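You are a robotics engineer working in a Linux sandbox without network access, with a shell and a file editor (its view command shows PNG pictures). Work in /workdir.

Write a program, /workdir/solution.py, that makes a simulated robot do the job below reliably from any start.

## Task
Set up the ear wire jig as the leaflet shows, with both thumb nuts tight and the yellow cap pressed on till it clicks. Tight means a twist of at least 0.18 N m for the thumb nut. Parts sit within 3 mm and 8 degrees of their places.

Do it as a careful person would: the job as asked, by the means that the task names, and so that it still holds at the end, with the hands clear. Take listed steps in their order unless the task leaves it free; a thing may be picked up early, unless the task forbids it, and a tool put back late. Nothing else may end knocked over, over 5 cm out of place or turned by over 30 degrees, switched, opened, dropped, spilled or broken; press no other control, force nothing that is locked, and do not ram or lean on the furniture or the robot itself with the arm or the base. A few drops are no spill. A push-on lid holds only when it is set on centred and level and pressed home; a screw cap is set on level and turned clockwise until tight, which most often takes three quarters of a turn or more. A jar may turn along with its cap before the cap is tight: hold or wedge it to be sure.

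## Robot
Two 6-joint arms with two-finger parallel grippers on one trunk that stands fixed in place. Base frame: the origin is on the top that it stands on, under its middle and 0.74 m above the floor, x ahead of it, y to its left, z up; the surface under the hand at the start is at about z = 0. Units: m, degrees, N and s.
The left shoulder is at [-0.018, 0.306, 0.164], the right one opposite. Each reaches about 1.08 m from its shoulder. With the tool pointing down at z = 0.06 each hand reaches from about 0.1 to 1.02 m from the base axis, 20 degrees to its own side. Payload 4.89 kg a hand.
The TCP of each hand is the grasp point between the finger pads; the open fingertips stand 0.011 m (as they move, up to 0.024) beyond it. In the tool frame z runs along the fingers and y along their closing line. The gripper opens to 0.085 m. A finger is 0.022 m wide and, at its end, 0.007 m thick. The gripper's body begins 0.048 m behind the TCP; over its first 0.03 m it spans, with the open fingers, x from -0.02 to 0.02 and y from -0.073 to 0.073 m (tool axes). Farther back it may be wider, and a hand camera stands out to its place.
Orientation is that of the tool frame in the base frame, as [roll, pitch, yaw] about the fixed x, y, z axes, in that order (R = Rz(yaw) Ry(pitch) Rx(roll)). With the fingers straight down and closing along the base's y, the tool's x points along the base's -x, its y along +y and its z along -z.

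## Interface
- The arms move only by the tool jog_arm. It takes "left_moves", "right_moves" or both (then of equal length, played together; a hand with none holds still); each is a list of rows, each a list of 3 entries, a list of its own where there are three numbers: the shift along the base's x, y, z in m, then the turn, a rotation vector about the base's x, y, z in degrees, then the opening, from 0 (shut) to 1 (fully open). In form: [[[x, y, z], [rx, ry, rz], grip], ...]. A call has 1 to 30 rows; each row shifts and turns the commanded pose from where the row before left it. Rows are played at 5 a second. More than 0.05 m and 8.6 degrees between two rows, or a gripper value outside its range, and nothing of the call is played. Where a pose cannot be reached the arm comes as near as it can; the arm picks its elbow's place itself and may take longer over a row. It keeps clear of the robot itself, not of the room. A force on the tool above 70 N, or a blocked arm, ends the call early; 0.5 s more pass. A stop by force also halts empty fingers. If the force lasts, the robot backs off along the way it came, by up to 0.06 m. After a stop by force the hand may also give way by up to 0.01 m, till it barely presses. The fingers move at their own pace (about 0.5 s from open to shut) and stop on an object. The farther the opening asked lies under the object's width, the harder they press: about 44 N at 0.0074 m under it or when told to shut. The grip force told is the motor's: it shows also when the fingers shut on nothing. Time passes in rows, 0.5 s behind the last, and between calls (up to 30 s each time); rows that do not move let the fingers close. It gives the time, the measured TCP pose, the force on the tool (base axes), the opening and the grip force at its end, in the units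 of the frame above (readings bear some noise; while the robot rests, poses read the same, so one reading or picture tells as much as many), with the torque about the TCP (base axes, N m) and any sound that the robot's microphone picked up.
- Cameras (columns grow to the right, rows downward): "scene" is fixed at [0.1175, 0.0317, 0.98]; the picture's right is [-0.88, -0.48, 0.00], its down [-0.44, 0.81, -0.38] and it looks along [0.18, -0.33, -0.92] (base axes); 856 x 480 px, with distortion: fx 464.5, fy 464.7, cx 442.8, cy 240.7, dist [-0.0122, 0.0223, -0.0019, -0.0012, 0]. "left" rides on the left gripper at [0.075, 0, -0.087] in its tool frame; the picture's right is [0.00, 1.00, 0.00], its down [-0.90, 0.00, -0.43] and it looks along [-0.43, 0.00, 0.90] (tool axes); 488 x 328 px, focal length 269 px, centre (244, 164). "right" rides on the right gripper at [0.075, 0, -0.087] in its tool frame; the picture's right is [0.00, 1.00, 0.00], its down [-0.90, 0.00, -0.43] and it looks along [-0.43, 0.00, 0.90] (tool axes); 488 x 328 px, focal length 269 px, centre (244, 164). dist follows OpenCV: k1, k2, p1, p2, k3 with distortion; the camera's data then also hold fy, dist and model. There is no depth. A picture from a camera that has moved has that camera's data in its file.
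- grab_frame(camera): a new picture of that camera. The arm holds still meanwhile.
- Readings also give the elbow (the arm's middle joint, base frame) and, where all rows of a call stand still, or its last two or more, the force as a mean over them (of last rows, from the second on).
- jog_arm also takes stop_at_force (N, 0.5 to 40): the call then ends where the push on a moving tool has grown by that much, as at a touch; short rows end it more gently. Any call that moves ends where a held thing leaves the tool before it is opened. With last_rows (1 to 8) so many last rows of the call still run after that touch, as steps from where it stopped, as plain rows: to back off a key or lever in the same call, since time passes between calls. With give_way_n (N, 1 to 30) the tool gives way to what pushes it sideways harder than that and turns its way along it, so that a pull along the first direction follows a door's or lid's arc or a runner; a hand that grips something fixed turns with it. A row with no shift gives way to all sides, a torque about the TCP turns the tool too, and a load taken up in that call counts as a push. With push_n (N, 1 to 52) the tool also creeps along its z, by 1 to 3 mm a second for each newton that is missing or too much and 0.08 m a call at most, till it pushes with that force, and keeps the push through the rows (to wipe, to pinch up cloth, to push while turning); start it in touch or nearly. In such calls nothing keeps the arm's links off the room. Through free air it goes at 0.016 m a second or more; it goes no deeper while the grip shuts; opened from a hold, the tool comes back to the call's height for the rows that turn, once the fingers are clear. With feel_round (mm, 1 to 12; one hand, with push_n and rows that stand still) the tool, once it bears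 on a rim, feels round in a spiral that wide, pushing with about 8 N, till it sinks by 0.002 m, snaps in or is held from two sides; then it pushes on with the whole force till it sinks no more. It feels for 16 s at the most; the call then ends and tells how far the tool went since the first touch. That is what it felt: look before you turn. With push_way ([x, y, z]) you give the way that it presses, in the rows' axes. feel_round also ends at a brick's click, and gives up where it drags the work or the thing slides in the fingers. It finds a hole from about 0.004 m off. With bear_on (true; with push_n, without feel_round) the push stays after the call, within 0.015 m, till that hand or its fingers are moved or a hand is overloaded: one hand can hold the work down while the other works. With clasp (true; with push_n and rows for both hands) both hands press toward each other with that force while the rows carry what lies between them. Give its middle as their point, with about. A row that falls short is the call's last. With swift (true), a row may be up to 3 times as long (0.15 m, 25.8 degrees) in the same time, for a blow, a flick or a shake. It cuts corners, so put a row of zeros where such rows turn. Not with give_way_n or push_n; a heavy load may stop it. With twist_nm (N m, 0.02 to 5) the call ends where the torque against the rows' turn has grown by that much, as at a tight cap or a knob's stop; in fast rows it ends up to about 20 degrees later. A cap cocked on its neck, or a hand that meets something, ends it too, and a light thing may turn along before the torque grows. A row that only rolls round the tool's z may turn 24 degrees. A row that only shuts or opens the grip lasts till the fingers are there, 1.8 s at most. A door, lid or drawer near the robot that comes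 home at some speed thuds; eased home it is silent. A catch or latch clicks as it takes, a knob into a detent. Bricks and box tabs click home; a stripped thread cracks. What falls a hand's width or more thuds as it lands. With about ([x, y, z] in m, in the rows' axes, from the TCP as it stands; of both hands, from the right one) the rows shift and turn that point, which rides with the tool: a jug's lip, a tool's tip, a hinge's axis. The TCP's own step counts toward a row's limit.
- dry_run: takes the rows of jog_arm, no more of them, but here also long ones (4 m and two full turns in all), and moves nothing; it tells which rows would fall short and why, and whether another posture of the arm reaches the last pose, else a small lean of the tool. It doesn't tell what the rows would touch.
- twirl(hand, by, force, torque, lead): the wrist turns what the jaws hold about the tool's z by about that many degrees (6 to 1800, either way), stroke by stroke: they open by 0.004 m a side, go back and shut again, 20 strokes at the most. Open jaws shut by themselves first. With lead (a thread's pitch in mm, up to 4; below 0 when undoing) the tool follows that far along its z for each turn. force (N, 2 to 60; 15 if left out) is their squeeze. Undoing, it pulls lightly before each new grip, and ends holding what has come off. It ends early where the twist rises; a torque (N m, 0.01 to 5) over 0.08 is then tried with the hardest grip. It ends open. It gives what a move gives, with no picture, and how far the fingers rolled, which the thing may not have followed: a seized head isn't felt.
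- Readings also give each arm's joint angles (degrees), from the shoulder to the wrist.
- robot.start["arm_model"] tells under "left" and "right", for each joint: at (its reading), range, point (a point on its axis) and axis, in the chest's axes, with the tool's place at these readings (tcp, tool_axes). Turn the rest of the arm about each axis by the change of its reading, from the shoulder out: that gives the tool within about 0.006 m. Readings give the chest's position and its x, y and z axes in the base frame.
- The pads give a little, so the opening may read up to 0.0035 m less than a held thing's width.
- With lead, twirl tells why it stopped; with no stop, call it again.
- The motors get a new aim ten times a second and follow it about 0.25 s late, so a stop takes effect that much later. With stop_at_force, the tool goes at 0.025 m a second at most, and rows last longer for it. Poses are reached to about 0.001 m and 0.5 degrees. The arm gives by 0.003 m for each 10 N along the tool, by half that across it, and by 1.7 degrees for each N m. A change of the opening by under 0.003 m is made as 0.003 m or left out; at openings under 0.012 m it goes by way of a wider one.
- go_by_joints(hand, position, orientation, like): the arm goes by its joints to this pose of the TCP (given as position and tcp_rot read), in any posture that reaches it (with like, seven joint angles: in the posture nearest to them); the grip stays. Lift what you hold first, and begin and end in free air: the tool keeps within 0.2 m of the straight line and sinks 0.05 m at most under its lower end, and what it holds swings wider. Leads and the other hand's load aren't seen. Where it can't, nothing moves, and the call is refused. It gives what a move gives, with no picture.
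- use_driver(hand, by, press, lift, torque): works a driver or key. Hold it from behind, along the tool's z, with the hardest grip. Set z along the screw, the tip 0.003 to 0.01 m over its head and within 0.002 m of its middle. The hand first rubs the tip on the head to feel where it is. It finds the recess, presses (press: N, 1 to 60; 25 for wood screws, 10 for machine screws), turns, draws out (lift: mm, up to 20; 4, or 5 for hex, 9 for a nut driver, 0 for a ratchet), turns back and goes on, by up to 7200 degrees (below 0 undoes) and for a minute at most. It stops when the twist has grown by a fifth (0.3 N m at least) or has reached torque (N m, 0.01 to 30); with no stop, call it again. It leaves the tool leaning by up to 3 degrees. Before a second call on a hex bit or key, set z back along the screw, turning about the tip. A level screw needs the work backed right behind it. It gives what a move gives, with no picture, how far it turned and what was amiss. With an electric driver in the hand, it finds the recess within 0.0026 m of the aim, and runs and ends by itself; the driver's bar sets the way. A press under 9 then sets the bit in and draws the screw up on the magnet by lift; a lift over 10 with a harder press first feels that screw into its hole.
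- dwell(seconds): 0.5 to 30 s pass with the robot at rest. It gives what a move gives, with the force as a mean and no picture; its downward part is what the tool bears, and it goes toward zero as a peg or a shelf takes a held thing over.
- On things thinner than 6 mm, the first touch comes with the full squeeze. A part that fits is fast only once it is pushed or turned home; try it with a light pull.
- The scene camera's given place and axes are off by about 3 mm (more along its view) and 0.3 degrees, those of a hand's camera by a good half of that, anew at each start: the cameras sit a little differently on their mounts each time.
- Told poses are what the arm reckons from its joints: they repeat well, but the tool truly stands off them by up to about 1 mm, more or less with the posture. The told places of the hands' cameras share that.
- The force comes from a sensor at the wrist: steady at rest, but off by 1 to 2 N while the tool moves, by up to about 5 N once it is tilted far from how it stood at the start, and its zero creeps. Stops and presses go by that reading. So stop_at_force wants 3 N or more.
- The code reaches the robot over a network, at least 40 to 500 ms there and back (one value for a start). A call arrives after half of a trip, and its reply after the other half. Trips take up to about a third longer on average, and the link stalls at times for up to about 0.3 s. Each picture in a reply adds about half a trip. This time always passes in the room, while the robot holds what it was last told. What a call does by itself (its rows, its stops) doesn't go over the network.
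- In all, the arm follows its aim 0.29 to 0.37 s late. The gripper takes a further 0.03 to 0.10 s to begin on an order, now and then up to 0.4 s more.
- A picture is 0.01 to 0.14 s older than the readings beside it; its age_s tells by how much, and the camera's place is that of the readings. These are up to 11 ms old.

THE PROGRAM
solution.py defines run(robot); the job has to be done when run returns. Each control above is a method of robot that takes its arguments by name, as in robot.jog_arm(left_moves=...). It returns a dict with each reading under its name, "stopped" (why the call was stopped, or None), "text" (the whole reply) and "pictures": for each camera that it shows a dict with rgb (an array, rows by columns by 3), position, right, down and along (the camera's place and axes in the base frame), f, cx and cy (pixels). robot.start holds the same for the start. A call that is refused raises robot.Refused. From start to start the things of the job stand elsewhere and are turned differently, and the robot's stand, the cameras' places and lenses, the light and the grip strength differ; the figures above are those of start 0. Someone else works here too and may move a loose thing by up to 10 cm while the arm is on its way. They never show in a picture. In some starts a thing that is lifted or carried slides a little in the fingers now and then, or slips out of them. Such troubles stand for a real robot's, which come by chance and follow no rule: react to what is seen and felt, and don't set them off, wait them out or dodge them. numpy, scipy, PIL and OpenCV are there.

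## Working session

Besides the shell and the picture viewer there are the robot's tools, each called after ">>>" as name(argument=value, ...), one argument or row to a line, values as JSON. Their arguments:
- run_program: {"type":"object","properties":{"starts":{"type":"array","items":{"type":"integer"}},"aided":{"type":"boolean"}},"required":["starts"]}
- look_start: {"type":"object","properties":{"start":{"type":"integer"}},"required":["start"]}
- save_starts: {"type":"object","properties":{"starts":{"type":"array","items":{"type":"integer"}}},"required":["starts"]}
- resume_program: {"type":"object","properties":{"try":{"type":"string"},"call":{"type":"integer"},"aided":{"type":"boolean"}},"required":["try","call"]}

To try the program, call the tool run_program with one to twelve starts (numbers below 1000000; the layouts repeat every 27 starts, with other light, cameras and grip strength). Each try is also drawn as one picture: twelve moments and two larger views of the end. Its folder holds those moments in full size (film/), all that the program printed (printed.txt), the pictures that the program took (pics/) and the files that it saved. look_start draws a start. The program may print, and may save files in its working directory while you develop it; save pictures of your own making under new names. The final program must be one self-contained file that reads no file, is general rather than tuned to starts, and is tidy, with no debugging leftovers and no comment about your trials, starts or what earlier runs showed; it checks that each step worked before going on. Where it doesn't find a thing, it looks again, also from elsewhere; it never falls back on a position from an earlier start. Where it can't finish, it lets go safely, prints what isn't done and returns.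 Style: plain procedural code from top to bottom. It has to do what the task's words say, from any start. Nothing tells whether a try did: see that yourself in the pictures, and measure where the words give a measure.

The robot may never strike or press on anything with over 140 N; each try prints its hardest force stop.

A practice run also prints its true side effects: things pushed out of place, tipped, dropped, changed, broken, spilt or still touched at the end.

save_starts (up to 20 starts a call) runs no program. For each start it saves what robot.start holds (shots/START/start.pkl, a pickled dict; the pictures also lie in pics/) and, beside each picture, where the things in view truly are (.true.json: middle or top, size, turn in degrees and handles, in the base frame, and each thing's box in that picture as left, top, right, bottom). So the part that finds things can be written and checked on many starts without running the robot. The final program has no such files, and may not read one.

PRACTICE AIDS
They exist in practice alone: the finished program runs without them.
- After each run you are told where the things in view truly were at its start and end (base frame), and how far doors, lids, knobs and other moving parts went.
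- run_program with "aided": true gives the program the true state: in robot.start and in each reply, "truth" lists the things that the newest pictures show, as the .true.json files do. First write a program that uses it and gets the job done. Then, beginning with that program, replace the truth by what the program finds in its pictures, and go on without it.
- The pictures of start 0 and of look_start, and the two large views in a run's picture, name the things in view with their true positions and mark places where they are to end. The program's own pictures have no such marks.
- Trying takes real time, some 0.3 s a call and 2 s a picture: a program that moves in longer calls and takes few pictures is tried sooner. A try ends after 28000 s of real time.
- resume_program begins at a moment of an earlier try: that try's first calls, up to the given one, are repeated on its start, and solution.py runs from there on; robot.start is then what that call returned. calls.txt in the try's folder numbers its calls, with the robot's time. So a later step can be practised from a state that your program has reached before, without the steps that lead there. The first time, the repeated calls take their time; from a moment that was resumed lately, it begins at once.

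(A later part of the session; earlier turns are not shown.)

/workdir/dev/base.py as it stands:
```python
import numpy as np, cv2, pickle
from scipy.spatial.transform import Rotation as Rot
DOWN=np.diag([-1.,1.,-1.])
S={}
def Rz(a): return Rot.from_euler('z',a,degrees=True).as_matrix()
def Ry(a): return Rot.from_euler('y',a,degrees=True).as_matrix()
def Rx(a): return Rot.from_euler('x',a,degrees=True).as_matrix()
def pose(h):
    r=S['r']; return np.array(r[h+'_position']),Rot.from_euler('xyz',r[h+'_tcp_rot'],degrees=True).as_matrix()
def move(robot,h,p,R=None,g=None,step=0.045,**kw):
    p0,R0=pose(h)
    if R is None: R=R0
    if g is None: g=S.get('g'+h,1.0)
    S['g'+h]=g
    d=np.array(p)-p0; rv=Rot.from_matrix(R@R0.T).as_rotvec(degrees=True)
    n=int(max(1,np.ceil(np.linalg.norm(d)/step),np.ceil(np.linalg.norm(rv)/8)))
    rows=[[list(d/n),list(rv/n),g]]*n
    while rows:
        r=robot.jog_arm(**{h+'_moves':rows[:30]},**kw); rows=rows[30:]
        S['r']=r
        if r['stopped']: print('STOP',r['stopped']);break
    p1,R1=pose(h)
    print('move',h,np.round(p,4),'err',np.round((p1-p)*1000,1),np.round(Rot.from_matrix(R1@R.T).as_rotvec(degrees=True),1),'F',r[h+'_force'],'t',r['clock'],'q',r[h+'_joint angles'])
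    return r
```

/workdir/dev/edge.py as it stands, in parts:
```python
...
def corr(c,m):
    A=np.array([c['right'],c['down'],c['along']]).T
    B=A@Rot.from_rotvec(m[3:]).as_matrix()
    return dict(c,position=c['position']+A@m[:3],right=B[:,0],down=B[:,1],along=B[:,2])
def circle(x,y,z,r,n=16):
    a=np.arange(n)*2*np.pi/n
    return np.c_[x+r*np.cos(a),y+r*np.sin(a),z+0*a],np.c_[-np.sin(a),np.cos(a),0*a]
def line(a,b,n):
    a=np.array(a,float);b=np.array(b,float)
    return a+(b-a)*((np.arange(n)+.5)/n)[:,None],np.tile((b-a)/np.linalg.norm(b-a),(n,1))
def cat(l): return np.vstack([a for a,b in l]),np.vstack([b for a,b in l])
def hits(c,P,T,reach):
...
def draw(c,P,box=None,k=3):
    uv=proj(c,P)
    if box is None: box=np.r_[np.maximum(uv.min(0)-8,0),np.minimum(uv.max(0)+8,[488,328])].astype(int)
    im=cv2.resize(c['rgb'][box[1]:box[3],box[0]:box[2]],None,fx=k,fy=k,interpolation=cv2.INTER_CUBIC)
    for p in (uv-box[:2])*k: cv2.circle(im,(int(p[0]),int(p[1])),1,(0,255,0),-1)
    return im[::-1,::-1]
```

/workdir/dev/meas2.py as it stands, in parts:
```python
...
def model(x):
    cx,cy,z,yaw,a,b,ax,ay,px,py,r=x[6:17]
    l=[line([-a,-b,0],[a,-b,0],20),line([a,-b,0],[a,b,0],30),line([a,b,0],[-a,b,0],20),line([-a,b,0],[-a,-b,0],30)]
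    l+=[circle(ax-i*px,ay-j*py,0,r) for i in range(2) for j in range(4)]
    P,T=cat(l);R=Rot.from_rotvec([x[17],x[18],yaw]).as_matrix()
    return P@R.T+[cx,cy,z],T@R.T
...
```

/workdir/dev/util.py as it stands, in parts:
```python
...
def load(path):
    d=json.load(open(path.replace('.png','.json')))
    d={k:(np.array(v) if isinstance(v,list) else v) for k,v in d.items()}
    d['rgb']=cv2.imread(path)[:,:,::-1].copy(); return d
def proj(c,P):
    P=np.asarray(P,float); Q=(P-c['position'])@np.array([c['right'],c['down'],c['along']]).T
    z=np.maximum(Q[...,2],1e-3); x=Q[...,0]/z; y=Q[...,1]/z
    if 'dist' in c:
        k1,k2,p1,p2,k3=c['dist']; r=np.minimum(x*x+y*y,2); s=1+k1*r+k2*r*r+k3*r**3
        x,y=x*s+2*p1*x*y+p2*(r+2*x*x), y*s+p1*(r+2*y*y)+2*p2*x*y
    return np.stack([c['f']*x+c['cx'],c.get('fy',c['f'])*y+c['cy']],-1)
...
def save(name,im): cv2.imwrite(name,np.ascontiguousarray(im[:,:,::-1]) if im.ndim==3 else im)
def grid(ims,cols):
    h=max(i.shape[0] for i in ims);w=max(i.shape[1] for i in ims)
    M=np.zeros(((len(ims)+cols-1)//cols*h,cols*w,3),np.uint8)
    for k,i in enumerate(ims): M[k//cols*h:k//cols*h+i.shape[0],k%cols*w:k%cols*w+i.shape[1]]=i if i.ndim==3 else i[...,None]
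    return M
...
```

```bash
cd /workdir/dev; cat >> edge.py <<'E'
def cyl(eye,x,y,z0,z1,r,n=24,bottom=True,top=True):
    e=np.array(eye[:2])-[x,y];d=np.linalg.norm(e);a0=np.arctan2(e[1],e[0]);h=np.arccos(min(1,r/d))
    l=[]
    def arc(z,a): return np.c_[x+r*np.cos(a),y+r*np.sin(a),z+0*a],np.c_[-np.sin(a),np.cos(a),0*a]
    for z,vis,use in ((z1,eye[2]>z1,top),(z0,eye[2]<z0,bottom)):
        if use: l.append(circle(x,y,z,r,n) if vis else arc(z,a0+np.linspace(-h,h,n)))
    for a in (a0-h,a0+h): l.append(line([x+r*np.cos(a),y+r*np.sin(a),z0],[x+r*np.cos(a),y+r*np.sin(a),z1],n//3))
    return cat(l)
def fitm(cs,model,x,reaches=(5,4,3,2,2,1.5)):
    x=np.array(x,float)
    for reach in reaches:
        H=[hits(c,*model(x,c['position']),reach) for c in cs]
        res=lambda x: np.concatenate([((proj(c,model(x,c['position'])[0])-h[0])*h[1]).sum(1)[h[2]] for c,h in zip(cs,H)])
        x=least_squares(res,x,loss='soft_l1',f_scale=0.3,x_scale=1e-3).x
    return x,np.median(np.abs(res(x)))
E
cat > meas3.py <<'E'
from edge import *
D='../runs/005_start19/pics/';cal=np.load('cal19.npy')
C=lambda s:[corr(load(D+n+'_right.png'),cal[:6]) for n in s.split()]
ims=[]
def go(name,s,m,x,show=(0,1),sub=None,**k):
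    cs=C(s);x,e=fitm(cs,m,np.array(x)/1000,**k);y=x.copy()
    if sub: y[:2]-=cal[6:8]
    print(name,(y*1000).round(2),e.round(2))
    for i in show:
        P=m(x,cs[i]['position'])[0];uv=proj(cs[i],P);k_=270/(np.ptp(uv,axis=0).max()+17);ims.append(draw(cs[i],P,k=k_))
m=lambda x,e:cyl(e,x[0],x[1],0.0196,x[2],x[3])
go('pivot','062 069 033 037 040 044 047 051 055 073 137 140',m,[377,-296,41,5],sub=1)
go('studA','069 130 033 037 040 047 051 062 073 140 144 087',m,[351,-250,43,3.5],sub=1)
go('studB','069 130 033 037 040 044 051 055 062 073 123 126',m,[284,-250,43,3.5],sub=1)
for xx,y,s in ((387,-376,(0,)),(366,-376,(0,))): go('pin','140 137 033 037 040 044 047 051 055 062',m,[xx,y,28,3],sub=1,show=s)
m=lambda x,e:cat([cyl(e,x[0],x[1],-0.0004,x[2],x[3]),circle(x[0],x[1],x[2],x[4])])
go('nut','140 144 087 091 094 137',m,[391,-180,15,13,3.5])
go('roller','105 102 098',m,[451,-21,14,10,3.5])
m=lambda x,e:cyl(e,x[0],x[1],-0.0004,x[2],x[3])
go('cap','130 123 109 112 126',m,[175,-178,13,11])
m=lambda x,e:cyl(e,x[0],x[1],x[4],x[2],x[3])
go('peg','130 126 040 047 051 109 123',m,[195,-361,34,6.5,14])
go('large','076 080',m,[320,-690,34,17,14])
def m(x,e):
    R=Rot.from_rotvec([0,0,x[2]]).as_matrix()@Rot.from_rotvec([0,np.pi/2,0]).as_matrix();t=np.array([x[0],x[1],0.006]);e=(e-t)@R
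    P,T=cat([cyl(e,0,0,x[3],0.017,x[4],bottom=False),cyl(e,0,0,x[6],x[3],x[5],top=False)]);return P@R.T+t,T@R.T
go('lying peg','126 130 037 044 047 073',m,[230,-267,3150,-3,6.5,4,-17],show=(0,1,5))
def m(x,e):
    R=Rot.from_rotvec([0,0,x[2]]).as_matrix();t=np.array([x[0],x[1],0]);a,b,z,h1,h2,r=x[3:]
    P,T=cat([line([-a,-b,z],[a,-b,z],8),line([a,-b,z],[a,b,z],30),line([a,b,z],[-a,b,z],8),line([-a,b,z],[-a,-b,z],30),circle(0,h1,z,r),circle(0,h2,z,r)]);return P@R.T+t,T@R.T
go('guide','109 119 116 112',m,[182,-81,330,12,50,11.6,34,-34,3.7],reaches=(2,2,1.5,1.5))
def m(x,e):
    R=Rot.from_rotvec([0,0,x[2]]).as_matrix();t=np.array([x[0],x[1],0]);e=(e-t)@R;r,z,rh,px,pr,pz,w,h0,h1,hw,hz=x[3:]
    P,T=cat([circle(0,0,z,r),circle(0,0,z,rh),cyl(e,px,0,z,pz,pr,12),line([.015,w,z],[.1,w,z],20),line([.015,-w,z],[.1,-w,z],20),line([h0,hw,hz],[h1,hw,hz],10),line([h0,-hw,0],[h1,-hw,0],10),line([h0,-hw,hz],[h0,hw,hz],6),line([h1,-hw,hz],[h1,hw,hz],6)]);return P@R.T+t,T@R.T
go('lever','137 140 144 133 087 040 047',m,[456.7,-197.7,-1501,12,12,5.3,42,3,26,6,108,165,9,14],show=(0,1,2),reaches=(3,2,2,1.5,1.5))
save('m1.png',grid(ims,7))
E
python3 meas3.py
```

```text
pivot [46.99 34.06 38.16  4.64] 0.41
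studA [21.1  81.96 40.95  2.86] 0.33
studB [-46.99  81.97  41.14   2.89] 0.24
pin [ 56.91 -44.89  25.49   2.8 ] 0.21
pin [ 37.38 -44.92  25.18   2.85] 0.2
nut [ 391.77 -179.81   14.63   12.4     3.25] 0.4
roller [451.54 -21.24  13.5    9.86   3.35] 0.18
cap [ 175.51 -178.14    9.47   10.78] 0.44
peg [ 196.13 -361.57   32.11    6.38   12.79] 0.19
large [ 321.2  -690.27   32.77   16.36   12.43] 0.13
lying peg [ 2.3157e+02 -2.6701e+02  3.1520e+03  8.3962e+02  6.0700e+00  3.0500e+00
 -1.5980e+01] 0.32
guide [182.4  -80.74 322.42  11.85  49.84  11.39  33.91 -34.08   3.59] 0.21
lever [  457.1   -198.28 -1500.31    11.9     11.45     5.4     39.29     4.02
    24.8      6.01   104.51   163.37     7.24    15.29] 0.22
```

View /workdir/dev/m1.png

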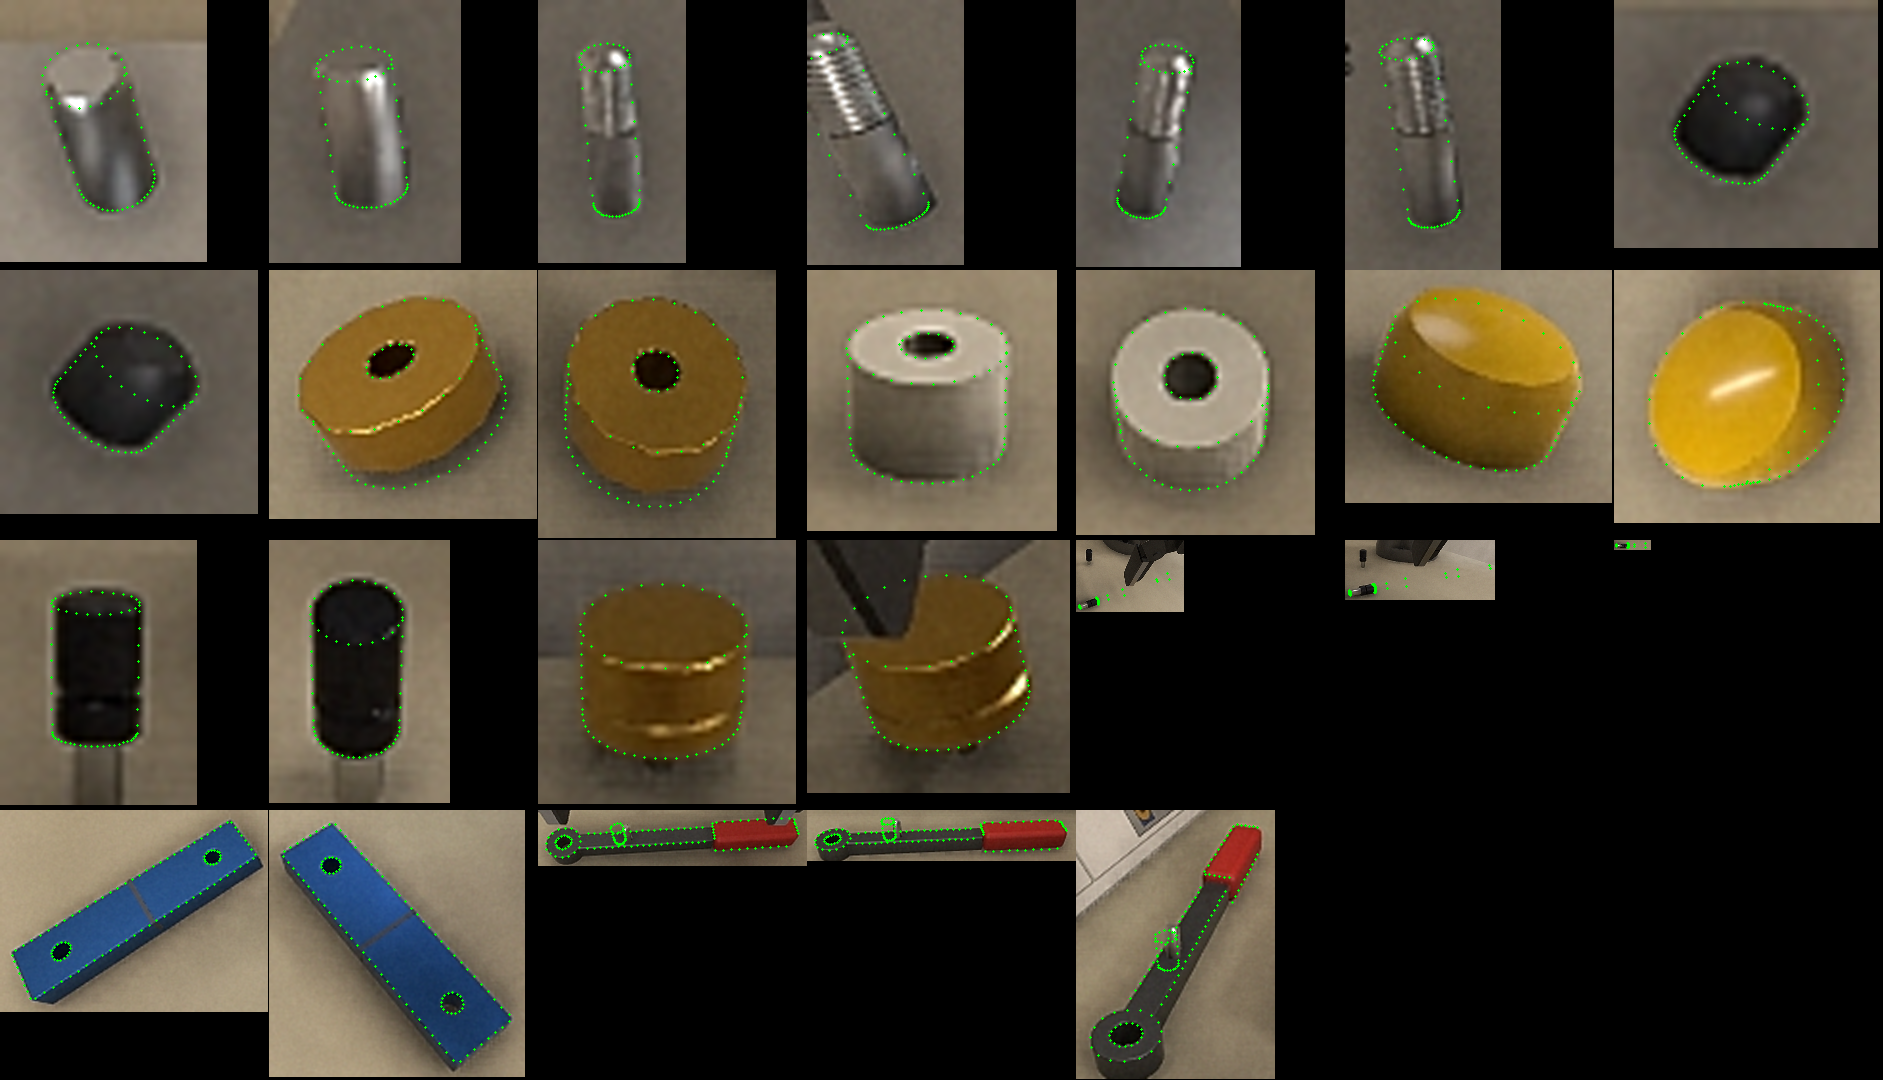

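```bash
cd /workdir
cat dev/base.py > solution.py; cat >> solution.py <<'E'
def run(robot):
    S['r']=robot.start
    move(robot,'left',[0.4,0.35,0.3],DOWN)
    cmd=np.array(robot.start['right_position'])
    def jog(d,n=1,g=1,show=False,**kw):
        nonlocal cmd
        r=robot.jog_arm(right_moves=[[list(np.array(d)/n/1000),[0,0,0],g]]*n,**kw); cmd=cmd+np.array(d)/1000
        print(np.round(d,1),n,np.round((r['right_position']-cmd)*1000,1),r['right_tcp_rot'],r['right_force'],r['right_opening'],r['right_joint angles'],r['clock'])
        if show: print([l for l in r['text'].split('\n') if not l.startswith(('left','chest','right_j','right_e'))])
        return r
    jog((np.array([0.33,-0.12,0.25])-cmd)*1000,12)
    jog([0,0,-150],5)
    for i in range(8): jog([0,0,-3])
    for i in range(10): jog([0.3,0,0])
    for i in range(6): jog([0,0.5,0])
    for i in range(4): jog([0,0,-1])
    for i in range(3): jog([0,0,-5],5)
    for i in range(3): jog([0,0,-3],1,stop_at_force=4)
    for g in (0.5,0.3,0.28,0.2,0.1,0): jog([0,0,0],1,g)
    jog([0,0,-30],15,0,True,stop_at_force=4)
    jog([0,0,0],1,0,True)
    jog([0,0,5],1,0,True)
    jog([0,0,0],10,0,True,push_n=10)
    jog([0,0,0],1,0,True)
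    jog([0,0,3],1,0,True)
    jog([0,0,0],10,0,True,push_n=15,feel_round=3)
    jog([0,0,3],1,0,True)
    jog([0,0,-10],10,0,True)
    jog([0,0,0],3,0,True)
    jog([0,0,30],1,0,True)
E
```

```text
(no output)
```

>>> run_program(
  starts=[0],
)

```text
start 0: the program ran to its end; ended at 97 s after 54 calls; force stops 0; side effects: none; picture: runs/006_start0/film.png
truly, at the start (base frame, m): large former middle [0.427, -0.415, 0.017], turned -87.0 degrees; stop peg middle [0.214, -0.279, 0.017], turned 153.0 degrees; stop peg middle [0.495, -0.353, 0.017], turned 142.0 degrees; wire guide middle [0.182, -0.21, 0.006], turned 130.0 degrees; bending lever middle [0.445, -0.198, 0.013], turned 88.0 degrees; nylon roller middle [0.14, -0.134, 0.007], turned -178.0 degrees; thumb nut middle [0.377, -0.006, 0.008], turned 9.0 degrees; thumb nut middle [0.255, 0.071, 0.008], turned 25.0 degrees; pivot cap middle [0.367, -0.066, 0.008], turned -39.0 degrees; ladybird eye middle [0.491, 0.106, 0.007], turned 90.0 degrees; ladybird head middle [0.427, 0.125, 0.006], turned -90.0 degrees; ladybird eye middle [0.491, 0.156, 0.007], turned 90.0 degrees; right wing case middle [0.312, 0.137, 0.006], turned -90.0 degrees; ladybird spot middle [0.491, 0.208, 0.007], turned 90.0 degrees; leaflet middle [0.625, -0.297, 0.133], turned -90.0 degrees; ladybird collar middle [0.426, 0.23, 0.006], turned -90.0 degrees
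truly, at the end (base frame, m): small former middle [0.226, -0.36, 0.017], turned 174.0 degrees; stop peg middle [0.214, -0.279, 0.017], turned 153.0 degrees; stop peg middle [0.495, -0.353, 0.017], turned 142.0 degrees; stop peg middle [0.16, -0.327, 0.017], turned -97.0 degrees; wire guide middle [0.182, -0.21, 0.006], turned 130.0 degrees; bending lever middle [0.445, -0.198, 0.013], turned 88.0 degrees; nylon roller middle [0.14, -0.134, 0.007], turned -178.0 degrees; thumb nut middle [0.377, -0.006, 0.008], turned 9.0 degrees; thumb nut middle [0.255, 0.071, 0.008], turned 25.0 degrees; pivot cap middle [0.367, -0.066, 0.008], turned -39.0 degrees; right wing case middle [0.312, 0.137, 0.006], turned -90.0 degrees; ladybird head middle [0.427, 0.125, 0.006], turned -90.0 degrees; ladybird eye middle [0.491, 0.106, 0.007], turned 90.0 degrees; ladybird collar middle [0.426, 0.23, 0.006], turned -90.0 degrees; ladybird spot middle [0.491, 0.26, 0.007], turned 90.0 degrees; leaflet middle [0.63, 0.43, 0.133], turned -90.0 degrees
6, 90.0, 28.8] 71.6
['clock: 71.6', 'right_position: [0.3333, -0.1169, 0.0237]', 'right_tcp_rot: [180.0, 0.1, 180.0]', 'right_force: [-1.7, -1.1, 2.6]', 'right_moment: [0.05, -0.1, 0.03]', 'right_opening: 0.0', 'right_grasp_force: 32.5', "right joints allow a turn about the tool's z of: [140.0, -200.0]"]
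[0 0 0] 10 [ 0.3 -2.2 -2. ] [179.9, 0.5, -179.8] [1.6, 2.8, 5.8] 0.0 [28.5, 7.5, 0.0, 137.3, 145.2, 90.1, 28.4] 89.2
['clock: 89.2', 'right_position: [0.3333, -0.1192, 0.024]', 'right_tcp_rot: [179.9, 0.5, -179.8]', 'right_force: [1.6, 2.8, 5.8]', 'right_mean force: [-0.67, -0.56, 7.43]', 'right_moment: [0.04, -0.07, -0.01]', 'right_opening: 0.0', 'right_grasp_force: 32.7', "right joints allow a turn about the tool's z of: [140.0, -200.0]", 'the right tool went since the first touch: [0.0, -0.0024, 0.0001]']
[0 0 3] 1 [-1.1 -3.1 -5. ] [-179.9, 0.0, -179.8] [-0.3, -0.1, -0.1] 0.0 [28.5, 7.4, 0.0, 137.1, 144.5, 90.1, 28.3] 90.4
['clock: 90.4', 'right_position: [0.3319, -0.1201, 0.024]', 'right_tcp_rot: [-179.9, 0.0, -179.8]', 'right_force: [-0.3, -0.1, -0.1]', 'right_moment: [0.02, -0.06, 0.02]', 'right_opening: 0.0', 'right_grasp_force: 33.1', "right joints allow a turn about the tool's z of: [140.0, -200.0]"]
[  0   0 -10] 10 [-1.1 -3.   5. ] [-179.9, 0.0, -179.8] [-6.7, -4.1, 26.0] 0.0 [28.5, 7.5, 0.0, 137.1, 144.5, 90.1, 28.4] 93.5
['clock: 93.5', 'right_position: [0.3319, -0.12, 0.024]', 'right_tcp_rot: [-179.9, 0.0, -179.8]', 'right_force: [-6.7, -4.1, 26.0]', 'right_moment: [-0.06, 0.12, 0.02]', 'right_opening: 0.0', 'right_grasp_force: 32.9', "right joints allow a turn about the tool's z of: [140.0, -200.0]"]
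[0 0 0] 3 [-1.1 -3.   5. ] [-179.9, 0.0, -179.8] [-6.8, -4.0, 26.0] 0.0 [28.5, 7.5, 0.0, 137.1, 144.5, 90.1, 28.4] 95.0
['clock: 95.0', 'right_position: [0.3319, -0.12, 0.024]', 'right_tcp_rot: [-179.9, 0.0, -179.8]', 'right_force: [-6.8, -4.0, 26.0]', 'right_mean force: [-6.7, -3.98, 25.86]', 'right_moment: [-0.07, 0.11, 0.0]', 'right_opening: 0.0', 'right_grasp_force: 32.6', "right joints allow a turn about the tool's z of: [140.0, -200.0]"]
[ 0  0 30] 1 [-1.7 -3.1 -5. ] [-179.9, 0.0, -179.8] [-0.5, -0.9, 0.0] 0.0 [28.5, 4.2, 0.0, 136.1, 140.3, 90.1, 28.3] 96.4
['clock: 96.4', 'right_position: [0.3313, -0.1201, 0.044]', 'right_tcp_rot: [-179.9, 0.0, -179.8]', 'right_force: [-0.5, -0.9, 0.0]', 'right_moment: [0.12, -0.07, 0.0]', 'right_opening: 0.0', 'right_grasp_force: 33.0', "right joints allow a turn about the tool's z of: [140.0, -200.0]"]
```

```bash
cd /workdir; cat runs/006_start0/printed.txt | sed "s/'right_tcp_rot[^']*', //; s/'right_opening[^']*', //;s/'clock[^']*', //"
```

```text
move left [0.4  0.35 0.3 ] err [-0.2 -0.6  0.3] [-0.2 -0.   0. ] F [0.0, -0.1, 0.0] t 2.7 q [-11.1, -23.9, 0.0, 115.3, 91.5, 89.8, -11.1]
[-120.8  416.2  -53.4] 12 [-1.1  0.4 -0.5] [-179.9, 0.1, 180.0] [0.4, -0.8, -0.1] 0.0852 [28.8, -14.0, 0.0, 116.5, 102.5, 90.1, 28.8] 6.2
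[   0    0 -150] 5 [-0.5  0.5 -0.7] [180.0, 0.0, 180.0] [-0.4, 0.0, 0.8] 0.0852 [28.8, -3.2, 0.0, 132.2, 129.1, 90.0, 28.7] 8.2
[ 0  0 -3] 1 [-0.7  0.2 -0.6] [180.0, 0.1, 180.0] [-0.3, -0.2, 0.2] 0.0852 [28.7, -2.9, 0.0, 132.5, 129.7, 90.0, 28.7] 9.4
[ 0  0 -3] 1 [-0.3  0.6 -0.7] [180.0, 0.1, 180.0] [0.0, -0.1, 0.2] 0.0852 [28.7, -2.5, 0.0, 132.8, 130.3, 90.0, 28.7] 10.6
[ 0  0 -3] 1 [-0.1 -0.5 -0.8] [180.0, 0.0, 180.0] [-0.4, 0.0, 0.5] 0.0852 [28.6, -2.2, 0.0, 133.0, 130.9, 90.0, 28.6] 11.8
[ 0  0 -3] 1 [-0.2  0.  -0.5] [180.0, 0.1, 180.0] [-0.5, -0.5, 0.0] 0.0852 [28.6, -1.8, 0.0, 133.3, 131.5, 90.0, 28.6] 13.0
[ 0  0 -3] 1 [-0.2  0.1 -0.5] [180.0, 0.1, 180.0] [-0.3, 0.3, -0.1] 0.0852 [28.6, -1.5, 0.0, 133.5, 132.1, 90.0, 28.6] 14.2
[ 0  0 -3] 1 [ 0.  -0.3 -0.7] [180.0, 0.1, 180.0] [-0.4, 0.2, 0.1] 0.0852 [28.6, -1.1, 0.0, 133.7, 132.7, 90.0, 28.6] 15.5
[ 0  0 -3] 1 [-0.2 -0.3 -0.9] [180.0, 0.0, 180.0] [-1.2, -0.1, 0.3] 0.0852 [28.6, -0.7, 0.0, 134.0, 133.3, 90.0, 28.6] 16.8
[ 0  0 -3] 1 [ 0.1  0.  -0.9] [180.0, 0.1, 180.0] [-0.3, -0.7, 0.6] 0.0852 [28.6, -0.3, 0.0, 134.2, 133.9, 90.0, 28.6] 17.9
[0.3 0.  0. ] 1 [-0.2  0.  -0.8] [180.0, 0.1, 180.0] [-0.3, -0.8, 0.3] 0.0852 [28.6, -0.3, 0.0, 134.2, 133.9, 90.0, 28.6] 19.2
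[0.3 0.  0. ] 1 [-0.5  0.  -0.9] [180.0, 0.1, 180.0] [-0.1, -0.6, 0.4] 0.0852 [28.6, -0.3, 0.0, 134.2, 133.9, 90.0, 28.6] 20.3
[0.3 0.  0. ] 1 [-0.8  0.  -0.8] [180.0, 0.1, 180.0] [-0.3, -0.6, 0.4] 0.0852 [28.6, -0.3, 0.0, 134.2, 133.9, 90.0, 28.6] 21.6
[0.3 0.  0. ] 1 [-0.2  0.4 -0.6] [180.0, 0.1, 180.0] [-0.5, -0.7, 0.6] 0.0852 [28.6, -0.1, 0.0, 134.0, 133.9, 90.0, 28.6] 22.8
[0.3 0.  0. ] 1 [-0.6  0.4 -0.6] [180.0, 0.1, 180.0] [-0.4, -0.6, 0.6] 0.0852 [28.6, -0.2, 0.0, 134.0, 134.0, 90.0, 28.6] 24.0
[0.3 0.  0. ] 1 [-0.7 -0.7 -0.6] [180.0, 0.1, 180.0] [-0.2, -0.5, 0.5] 0.0852 [28.5, -0.2, 0.0, 134.1, 134.0, 90.0, 28.5] 25.1
[0.3 0.  0. ] 1 [-0.   0.3 -0.7] [180.0, 0.1, 180.0] [-0.5, -0.9, 0.4] 0.0852 [28.5, -0.1, 0.0, 133.9, 134.0, 90.0, 28.5] 26.3
[0.3 0.  0. ] 1 [-0.3  0.3 -0.7] [180.0, 0.1, 180.0] [-0.5, -0.8, 0.2] 0.0852 [28.5, -0.1, 0.0, 134.0, 134.0, 90.0, 28.5] 27.5
[0.3 0.  0. ] 1 [-0.6  0.2 -0.8] [180.0, 0.1, 180.0] [-0.4, -1.0, 0.4] 0.0852 [28.5, -0.1, 0.0, 134.0, 134.0, 90.0, 28.5] 28.8
[0.3 0.  0. ] 1 [-0.9  0.3 -0.8] [180.0, 0.1, 180.0] [-0.5, -0.8, 0.0] 0.0852 [28.5, -0.1, 0.0, 134.0, 134.0, 90.0, 28.5] 30.0
[0.  0.5 0. ] 1 [-0.   0.  -0.7] [180.0, 0.1, 180.0] [-0.3, -1.0, -0.1] 0.0852 [28.5, 0.1, 0.0, 133.8, 134.0, 90.0, 28.5] 31.2
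[0.  0.5 0. ] 1 [-0.7  0.4 -1. ] [180.0, 0.1, 180.0] [-0.5, -0.9, -0.2] 0.0852 [28.7, 0.1, 0.0, 133.8, 134.0, 90.0, 28.6] 32.4
[0.  0.5 0. ] 1 [-0.7 -0.1 -1. ] [180.0, 0.1, 180.0] [-0.5, -1.2, -0.2] 0.0852 [28.6, 0.1, 0.0, 133.8, 134.0, 90.0, 28.6] 33.6
[0.  0.5 0. ] 1 [-0.7 -0.6 -1. ] [180.0, 0.1, 180.0] [-0.7, -0.7, 0.1] 0.0852 [28.6, 0.1, 0.0, 133.8, 134.0, 90.0, 28.6] 34.8
[0.  0.5 0. ] 1 [-0.1  0.3 -0.9] [180.0, 0.1, 180.0] [-0.1, -0.8, -0.5] 0.0852 [28.8, 0.3, 0.0, 133.6, 134.0, 90.0, 28.8] 36.0
[0.  0.5 0. ] 1 [-0.1 -0.2 -1. ] [180.0, 0.1, 180.0] [-0.1, -0.8, -0.5] 0.0852 [28.8, 0.3, 0.0, 133.6, 134.0, 90.0, 28.8] 37.2
[ 0  0 -1] 1 [-0.1 -0.2  0. ] [180.0, 0.1, 180.0] [-0.2, -1.0, -0.5] 0.0852 [28.8, 0.3, 0.0, 133.6, 134.0, 90.0, 28.8] 38.4
[ 0  0 -1] 1 [-0.  -0.4 -0.7] [180.0, 0.1, 180.0] [-0.2, -0.8, 0.0] 0.0852 [28.8, 0.5, 0.0, 133.7, 134.3, 90.0, 28.8] 39.6
[ 0  0 -1] 1 [ 0.1 -0.3 -0.7] [180.0, 0.1, 180.0] [-0.1, -0.5, -0.2] 0.0852 [28.8, 0.7, 0.0, 133.8, 134.5, 90.0, 28.8] 40.8
[ 0  0 -1] 1 [-0.1  0.1 -0.6] [180.0, 0.1, 180.0] [-0.4, -0.5, -0.2] 0.0852 [28.8, 0.8, 0.0, 133.9, 134.7, 90.0, 28.8] 42.1
[ 0  0 -5] 5 [-0.3 -0.  -0.7] [180.0, 0.1, 180.0] [-0.3, -0.5, 0.1] 0.0852 [28.8, 1.5, 0.0, 134.2, 135.8, 90.0, 28.8] 44.1
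[ 0  0 -5] 5 [-0.  -0.4  0. ] [180.0, 0.1, 180.0] [-0.6, -0.1, -0.1] 0.0852 [28.8, 2.1, 0.0, 134.5, 136.6, 90.0, 28.8] 46.1
[ 0  0 -5] 5 [ 0.2  0.1 -0.4] [180.0, 0.1, 180.0] [-0.8, 0.3, -0.1] 0.0852 [28.8, 2.9, 0.0, 134.8, 137.8, 90.0, 28.8] 48.1
[ 0  0 -3] 1 [-0.  -0.  -0.7] [180.0, 0.0, 180.0] [-0.7, 0.5, -0.2] 0.0852 [28.8, 3.3, 0.0, 135.0, 138.4, 90.0, 28.8] 49.3
[ 0  0 -3] 1 [ 0.3  0.1 -0.7] [180.0, 0.1, 180.0] [-0.4, -0.4, -0.3] 0.0852 [28.8, 3.7, 0.0, 135.2, 139.0, 90.0, 28.8] 50.5
[ 0  0 -3] 1 [ 0.1 -0.  -0.5] [180.0, 0.1, 180.0] [-0.8, -0.2, -0.5] 0.0852 [28.8, 4.2, 0.0, 135.4, 139.7, 90.0, 28.8] 51.7
[0 0 0] 1 [-0.  -0.  -0.6] [180.0, 0.1, 180.0] [-0.8, -0.2, -0.5] 0.0432 [28.8, 4.2, 0.0, 135.4, 139.7, 90.0, 28.8] 53.2
[0 0 0] 1 [-0.  -0.  -0.6] [180.0, 0.1, 180.0] [-0.7, -0.3, -0.5] 0.0252 [28.8, 4.2, 0.0, 135.4, 139.7, 90.0, 28.8] 54.6
[0 0 0] 1 [-0.  -0.  -0.6] [180.0, 0.1, 180.0] [-0.8, -0.2, -0.7] 0.0252 [28.8, 4.2, 0.0, 135.4, 139.7, 90.0, 28.8] 55.7
[0 0 0] 1 [-0.  -0.  -0.6] [180.0, 0.1, 180.0] [-0.8, -0.3, -0.4] 0.0172 [28.8, 4.2, 0.0, 135.4, 139.7, 90.0, 28.8] 57.2
[0 0 0] 1 [-0.  -0.  -0.6] [180.0, 0.1, 180.0] [-0.6, -0.2, -0.4] 0.0084 [28.8, 4.2, 0.0, 135.4, 139.7, 90.0, 28.8] 58.6
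[0 0 0] 1 [-0.  -0.  -0.6] [180.0, 0.1, 180.0] [-0.8, -0.2, -0.3] 0.0 [28.8, 4.2, 0.0, 135.4, 139.7, 90.0, 28.8] 60.0
[  0   0 -30] 15 [0.1 0.1 6. ] [180.0, 0.0, 180.0] [-0.7, -0.7, 0.8] 0.0 [28.8, 7.8, 0.0, 136.7, 144.5, 90.0, 28.8] 63.7
['right_position: [0.3331, -0.1169, 0.024]', 'right_force: [-0.7, -0.7, 0.8]', 'right_moment: [0.1, -0.11, 0.04]', 'right_grasp_force: 33.0', "right joints allow a turn about the tool's z of: [140.0, -200.0]", "stopped in row 14 (right hand): the force on the tool changed by as much as was asked; the commanded pose now lies on the row's line, as far along as the tool got"]
[0 0 0] 1 [-0.   0.1  6.1] [180.0, 0.1, 180.0] [-0.6, -0.9, 0.4] 0.0 [28.8, 7.8, 0.0, 136.7, 144.6, 90.0, 28.8] 64.9
['right_position: [0.333, -0.1169, 0.0241]', 'right_force: [-0.6, -0.9, 0.4]', 'right_mean force: [-0.64, -0.78, 0.52]', 'right_moment: [0.12, -0.1, 0.04]', 'right_grasp_force: 33.0', "right joints allow a turn about the tool's z of: [140.0, -200.0]"]
[0 0 5] 1 [-0.  -0.   5.8] [180.0, 0.1, 180.0] [-0.3, 0.0, -0.2] 0.0 [28.8, 7.0, 0.0, 136.5, 143.5, 90.0, 28.8] 66.2
['right_position: [0.333, -0.117, 0.0288]', 'right_force: [-0.3, 0.0, -0.2]', 'right_moment: [-0.01, -0.04, 0.01]', 'right_grasp_force: 32.3', "right joints allow a turn about the tool's z of: [140.0, -200.0]"]
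[0 0 0] 10 [0.3 0.1 0.7] [180.0, 0.0, 180.0] [-4.1, -2.7, 10.7] 0.0 [28.8, 7.8, 0.0, 136.7, 144.5, 90.0, 28.8] 69.2
['right_position: [0.3333, -0.1169, 0.0237]', 'right_force: [-4.1, -2.7, 10.7]', 'right_mean force: [-3.18, -1.96, 8.54]', 'right_moment: [0.04, -0.04, 0.0]', 'right_grasp_force: 32.9', "right joints allow a turn about the tool's z of: [140.0, -200.0]"]
[0 0 0] 1 [0.3 0.1 0.7] [180.0, 0.0, 180.0] [-4.3, -2.6, 11.0] 0.0 [28.8, 7.8, 0.0, 136.7, 144.5, 90.0, 28.8] 70.4
['right_position: [0.3333, -0.1169, 0.0237]', 'right_force: [-4.3, -2.6, 11.0]', 'right_mean force: [-4.2, -2.58, 10.91]', 'right_moment: [0.03, -0.07, 0.0]', 'right_grasp_force: 32.9', "right joints allow a turn about the tool's z of: [140.0, -200.0]"]
[0 0 3] 1 [ 0.3  0.1 -2.3] [180.0, 0.1, 180.0] [-1.7, -1.1, 2.6] 0.0 [28.8, 7.8, 0.0, 136.7, 144.6, 90.0, 28.8] 71.6
['right_position: [0.3333, -0.1169, 0.0237]', 'right_force: [-1.7, -1.1, 2.6]', 'right_moment: [0.05, -0.1, 0.03]', 'right_grasp_force: 32.5', "right joints allow a turn about the tool's z of: [140.0, -200.0]"]
[0 0 0] 10 [ 0.3 -2.2 -2. ] [179.9, 0.5, -179.8] [1.6, 2.8, 5.8] 0.0 [28.5, 7.5, 0.0, 137.3, 145.2, 90.1, 28.4] 89.2
['right_position: [0.3333, -0.1192, 0.024]', 'right_force: [1.6, 2.8, 5.8]', 'right_mean force: [-0.67, -0.56, 7.43]', 'right_moment: [0.04, -0.07, -0.01]', 'right_grasp_force: 32.7', "right joints allow a turn about the tool's z of: [140.0, -200.0]", 'the right tool went since the first touch: [0.0, -0.0024, 0.0001]']
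[0 0 3] 1 [-1.1 -3.1 -5. ] [-179.9, 0.0, -179.8] [-0.3, -0.1, -0.1] 0.0 [28.5, 7.4, 0.0, 137.1, 144.5, 90.1, 28.3] 90.4
['right_position: [0.3319, -0.1201, 0.024]', 'right_force: [-0.3, -0.1, -0.1]', 'right_moment: [0.02, -0.06, 0.02]', 'right_grasp_force: 33.1', "right joints allow a turn about the tool's z of: [140.0, -200.0]"]
[  0   0 -10] 10 [-1.1 -3.   5. ] [-179.9, 0.0, -179.8] [-6.7, -4.1, 26.0] 0.0 [28.5, 7.5, 0.0, 137.1, 144.5, 90.1, 28.4] 93.5
['right_position: [0.3319, -0.12, 0.024]', 'right_force: [-6.7, -4.1, 26.0]', 'right_moment: [-0.06, 0.12, 0.02]', 'right_grasp_force: 32.9', "right joints allow a turn about the tool's z of: [140.0, -200.0]"]
[0 0 0] 3 [-1.1 -3.   5. ] [-179.9, 0.0, -179.8] [-6.8, -4.0, 26.0] 0.0 [28.5, 7.5, 0.0, 137.1, 144.5, 90.1, 28.4] 95.0
['right_position: [0.3319, -0.12, 0.024]', 'right_force: [-6.8, -4.0, 26.0]', 'right_mean force: [-6.7, -3.98, 25.86]', 'right_moment: [-0.07, 0.11, 0.0]', 'right_grasp_force: 32.6', "right joints allow a turn about the tool's z of: [140.0, -200.0]"]
[ 0  0 30] 1 [-1.7 -3.1 -5. ] [-179.9, 0.0, -179.8] [-0.5, -0.9, 0.0] 0.0 [28.5, 4.2, 0.0, 136.1, 140.3, 90.1, 28.3] 96.4
['right_position: [0.3313, -0.1201, 0.044]', 'right_force: [-0.5, -0.9, 0.0]', 'right_moment: [0.12, -0.07, 0.0]', 'right_grasp_force: 33.0', "right joints allow a turn about the tool's z of: [140.0, -200.0]"]
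```

```bash
cd /workdir
cat dev/base.py > solution.py; cat >> solution.py <<'E'
def run(robot):
    S['r']=robot.start
    log=open('log.txt','w')
    move(robot,'left',[0.4,0.35,0.3],DOWN)
    cmd=np.array(robot.start['right_position']);yaw=0;G=1
    def show(tag,r):
        print(tag,np.round((r['right_position']-cmd)*1000,1),'z',r['right_position'][2],r['right_tcp_rot'],r['right_force'],r['right_moment'],r['right_opening'],r['right_grasp_force'],r['clock'],[l[:200] for l in r['text'].split('\n') if not l.startswith(('left','chest','right_','clock','right joints'))],file=log,flush=True)
    def go(p,y=None,w=None,step=0.04,tag=None,**kw):
        nonlocal cmd,yaw,G
        if y is None:y=yaw
        if w is not None:G=w/0.085
        p=np.array([c if v is None else v for c,v in zip(cmd,p)])
        n=int(max(1,np.ceil(np.linalg.norm(p-cmd)/step),np.ceil(abs(y-yaw)/8)))
        r=robot.jog_arm(right_moves=[[list((p-cmd)/n),[0,0,(y-yaw)/n],G]]*n,**kw); cmd=p;yaw=y
        if tag or r['stopped']: show(tag,r)
        if r['stopped'] or 'push_n' in kw: cmd[2]=r['right_position'][2]
        return r
    N=None
    def pick(x,y,z,a,w):
        go([N,N,0.11]);go([x,y,0.11],a,w+0.02);go([N,N,z],step=0.02);go([N,N,N],w=0,tag='grip');go([N,N,0.1],tag='lift')
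    def put(x,y,z0,z1,a):
        go([x,y,0.1],a);go([N,N,z0+0.005],tag='hover');robot.grab_frame(camera='right')
        r=go([N,N,z1-0.003],step=0.0015,stop_at_force=8,tag='down')
        return r
    px,py=0.33092,-0.32995
    pick(0.1824,-0.08074,0.0265,18.47-90,0.024)
    r=put(px-0.013,py+0.082,0.0695,0.0465,0)
    if r['right_position'][2]>0.049: go([N,N,N],push_n=12,feel_round=2,tag='feel')
    go([N,N,N],w=0.04,tag='open')
    for (x,y),sx in (((0.39177,-0.17981),0.021),((0.4225,-0.112),-0.047)):
        pick(x,y,0.0285,0,0.026)
        put(px+sx,py+0.082,0.0715,0.0605,0);robot.grab_frame(camera='right')
        for i in range(4):
            r=robot.twirl(hand='right',by=360 if i==0 else 1800,lead=1.0,torque=0.25,force=15);show('twirl',r);robot.grab_frame(camera='right')
            if r['stopped']:break
        cmd=np.array(r['right_position']);yaw=(r['right_tcp_rot'][2])%360-180;G=r['right_opening']/0.085
    a=np.radians(-85.96)
    pick(0.4571+0.055*np.cos(a),-0.19828+0.055*np.sin(a),0.0265,-85.96,0.012)
    r=put(px+0.047,py+0.034-0.055,0.0665,0.0465,-90)
    if r['right_position'][2]>0.049: go([N,N,N],push_n=12,feel_round=2,tag='feel')
    go([N,N,N],w=0.03,tag='open')
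    pick(0.1755,-0.1781,0.0275,0,0.022)
    put(px+0.047,py+0.034,0.0675,0.0595,0)
    for f in (15,25,35,45):
        r=robot.jog_arm(right_moves=[[[0,0,0],[0,0,0],0]]*6,push_n=f);show('push',r)
    cmd=np.array(r['right_position'])-[0,0,r['right_force'][2]*0.0003]
    go([N,N,r['right_position'][2]],tag='ease');go([N,N,N],w=0.04,tag='open')
    pick(0.45154,-0.02124,0.0275,0,0.02)
    r=put(px+0.047,py-0.006,0.0735,0.0595,90)
    if r['right_position'][2]>0.062: go([N,N,N],push_n=12,feel_round=2,tag='feel')
    go([N,N,N],w=0.035,tag='open')
    go([N,N,0.13]);go([0.33,-0.33,N],0,0.085);robot.grab_frame(camera='right')
E
```

```text
(no output)
```

>>> run_program(
  starts=[19],
)

```text
start 19: the program crashed; ended at 16 s after 10 calls; force stops 0; side effects: none; picture: runs/007_start19/film.png
truly, at the start (base frame, m): large former middle [0.32, -0.69, 0.017], turned 116.0 degrees; small former middle [0.235, -0.651, 0.011], turned 106.0 degrees; stop peg middle [0.368, -0.651, 0.017], turned -32.0 degrees; stop peg middle [0.23, -0.267, 0.006], turned 91.0 degrees; stop peg middle [0.195, -0.361, 0.017], turned -95.0 degrees; wire guide middle [0.182, -0.081, 0.006], turned -161.0 degrees; bending lever middle [0.462, -0.274, 0.013], turned -86.0 degrees; nylon roller middle [0.451, -0.021, 0.007], turned 160.0 degrees; thumb nut middle [0.391, -0.18, 0.008], turned 161.0 degrees; thumb nut middle [0.422, -0.112, 0.008], turned -34.0 degrees; pivot cap middle [0.175, -0.178, 0.008], turned 11.0 degrees; ladybird eye middle [0.491, 0.056, 0.007], turned 90.0 degrees; ladybird eye middle [0.491, 0.106, 0.007], turned 90.0 degrees; ladybird head middle [0.427, 0.075, 0.006], turned -90.0 degrees; ladybird spot middle [0.491, 0.158,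 0.007], turned 90.0 degrees; leaflet middle [0.613, -0.288, 0.133], turned -93.0 degrees
truly, at the end (base frame, m): large former middle [0.32, -0.69, 0.017], turned 116.0 degrees; small former middle [0.235, -0.651, 0.011], turned 106.0 degrees; stop peg middle [0.368, -0.651, 0.017], turned -32.0 degrees; stop peg middle [0.23, -0.267, 0.006], turned 91.0 degrees; stop peg middle [0.195, -0.361, 0.017], turned -95.0 degrees; wire guide middle [0.182, -0.081, 0.006], turned -161.0 degrees; bending lever middle [0.462, -0.274, 0.013], turned -86.0 degrees; nylon roller middle [0.451, -0.021, 0.007], turned 160.0 degrees; thumb nut middle [0.391, -0.18, 0.008], turned 161.0 degrees; thumb nut middle [0.422, -0.112, 0.008], turned -34.0 degrees; pivot cap middle [0.175, -0.178, 0.008], turned 11.0 degrees; leaf plaque middle [0.373, 0.38, 0.018], turned -90.0 degrees; leaflet middle [0.63, 0.38, 0.133], turned -90.0 degrees; ladybird spot middle [0.491, 0.21, 0.007], turned 90.0 degrees; ladybird collar middle [0.426, 0.18, 0.006], turned -90.0 degrees; ladybird spot middle [0.491, 0.158, 0.007], turned 90.0 degrees
move left [0.4  0.35 0.3 ] err [ 0.1 -0.9 -0.5] [-0.2 -0.2 -0. ] F [-0.3, -0.4, 0.0] t 2.6 q [-11.1, -24.0, 0.0, 115.6, 91.8, 89.8, -11.1]
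Traceback (most recent call last):
  File "solution.py", line 51, in run
    r=put(px-0.013,py+0.082,0.0695,0.0465,0)
  File "solution.py", line 47, in put
    r=go([N,N,z1-0.003],step=0.0015,stop_at_force=8,tag='down')
  File "solution.py", line 38, in go
    r=robot.jog_arm(right_moves=[[list((p-cmd)/n),[0,0,(y-yaw)/n],G]]*n,**kw); cmd=p;yaw=y
Refused: the rows must be a list of 1 to 30 entries
```

```bash
cd /workdir; cat runs/007_start19/log.txt | sed 's/the force on the tool changed by as much as was asked; the commanded pose now lies on the row.s line, as far along as the tool got/FORCE/'
```

```text
None [  74.3 -562.1    3. ] z 0.113 [-179.7, 0.1, 179.0] [0.0, -0.1, 0.0] [0.0, -0.03, 0.0] 0.0443 0.1 5.7 ['the right forearm leant on something, up to 51 N', 'hardest press of base, trunk or arm so far: 47 N', 'stops so far: 1', 'stopped in row 2 (right hand): the arm was blocked; the commanded pose is now the measured one']
None [  75.1 -565.7   99.9] z 0.1264 [-179.0, 0.3, 178.9] [-0.2, 0.1, -0.2] [-0.03, -0.03, -0.01] 0.0443 0.1 7.6 ['the right forearm leant on something, up to 70 N', 'hardest press of base, trunk or arm so far: 68 N', 'stops so far: 2', 'stopped in row 2 (right hand): the arm was blocked (forearm on something outside); the commanded pose is now the measured one']
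grip [ 7.510e+01 -5.657e+02  1.000e-01] z 0.1265 [-179.0, 0.3, 178.9] [-0.3, 0.0, -0.1] [-0.01, -0.04, -0.02] 0.0 16.8 9.0 ['hardest press of base, trunk or arm so far: 68 N', 'stops so far: 2']
lift [  75.4 -566.9   26.4] z 0.1264 [-179.0, 0.3, 178.9] [-0.1, 0.1, 0.0] [-0.02, -0.03, -0.01] 0.0 17.6 11.0 ['the right forearm leant on something, up to 44 N', 'hardest press of base, trunk or arm so far: 68 N', 'stops so far: 3', 'stopped in row 1 (right hand): the arm was blocked (forearm on something outside); the commanded pose is now the measured one']
None [ -27.6 -420.4   21.4] z 0.1214 [-179.1, -0.1, -167.7] [-0.2, 0.3, 0.2] [-0.05, -0.04, 0.0] 0.0 17.2 13.1 ['the right forearm leant on something, up to 40 N', 'hardest press of base, trunk or arm so far: 68 N', 'stops so far: 4', 'stopped in row 4 (right hand): the arm was blocked (forearm on something outside); the commanded pose is now the measured one']
hover [ -25.  -420.6   50.8] z 0.1253 [-179.1, -0.1, -167.6] [-0.1, 0.0, -0.4] [-0.01, -0.01, -0.01] 0.0 17.3 15.1 ['the right forearm leant on something, up to 36 N', 'hardest press of base, trunk or arm so far: 68 N', 'stops so far: 5', 'stopped in row 2 (right hand): the arm was blocked (forearm on something outside); the commanded pose is now the measured one']
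```

```bash
cd /workdir; sed -i 's/^    px,py=0.33092,-0.32995/    px,py=0.33092,-0.32995;go([0.38,-0.45,0.33]);go([0.35,-0.2,0.2])/' solution.py
```

```text
(no output)
```

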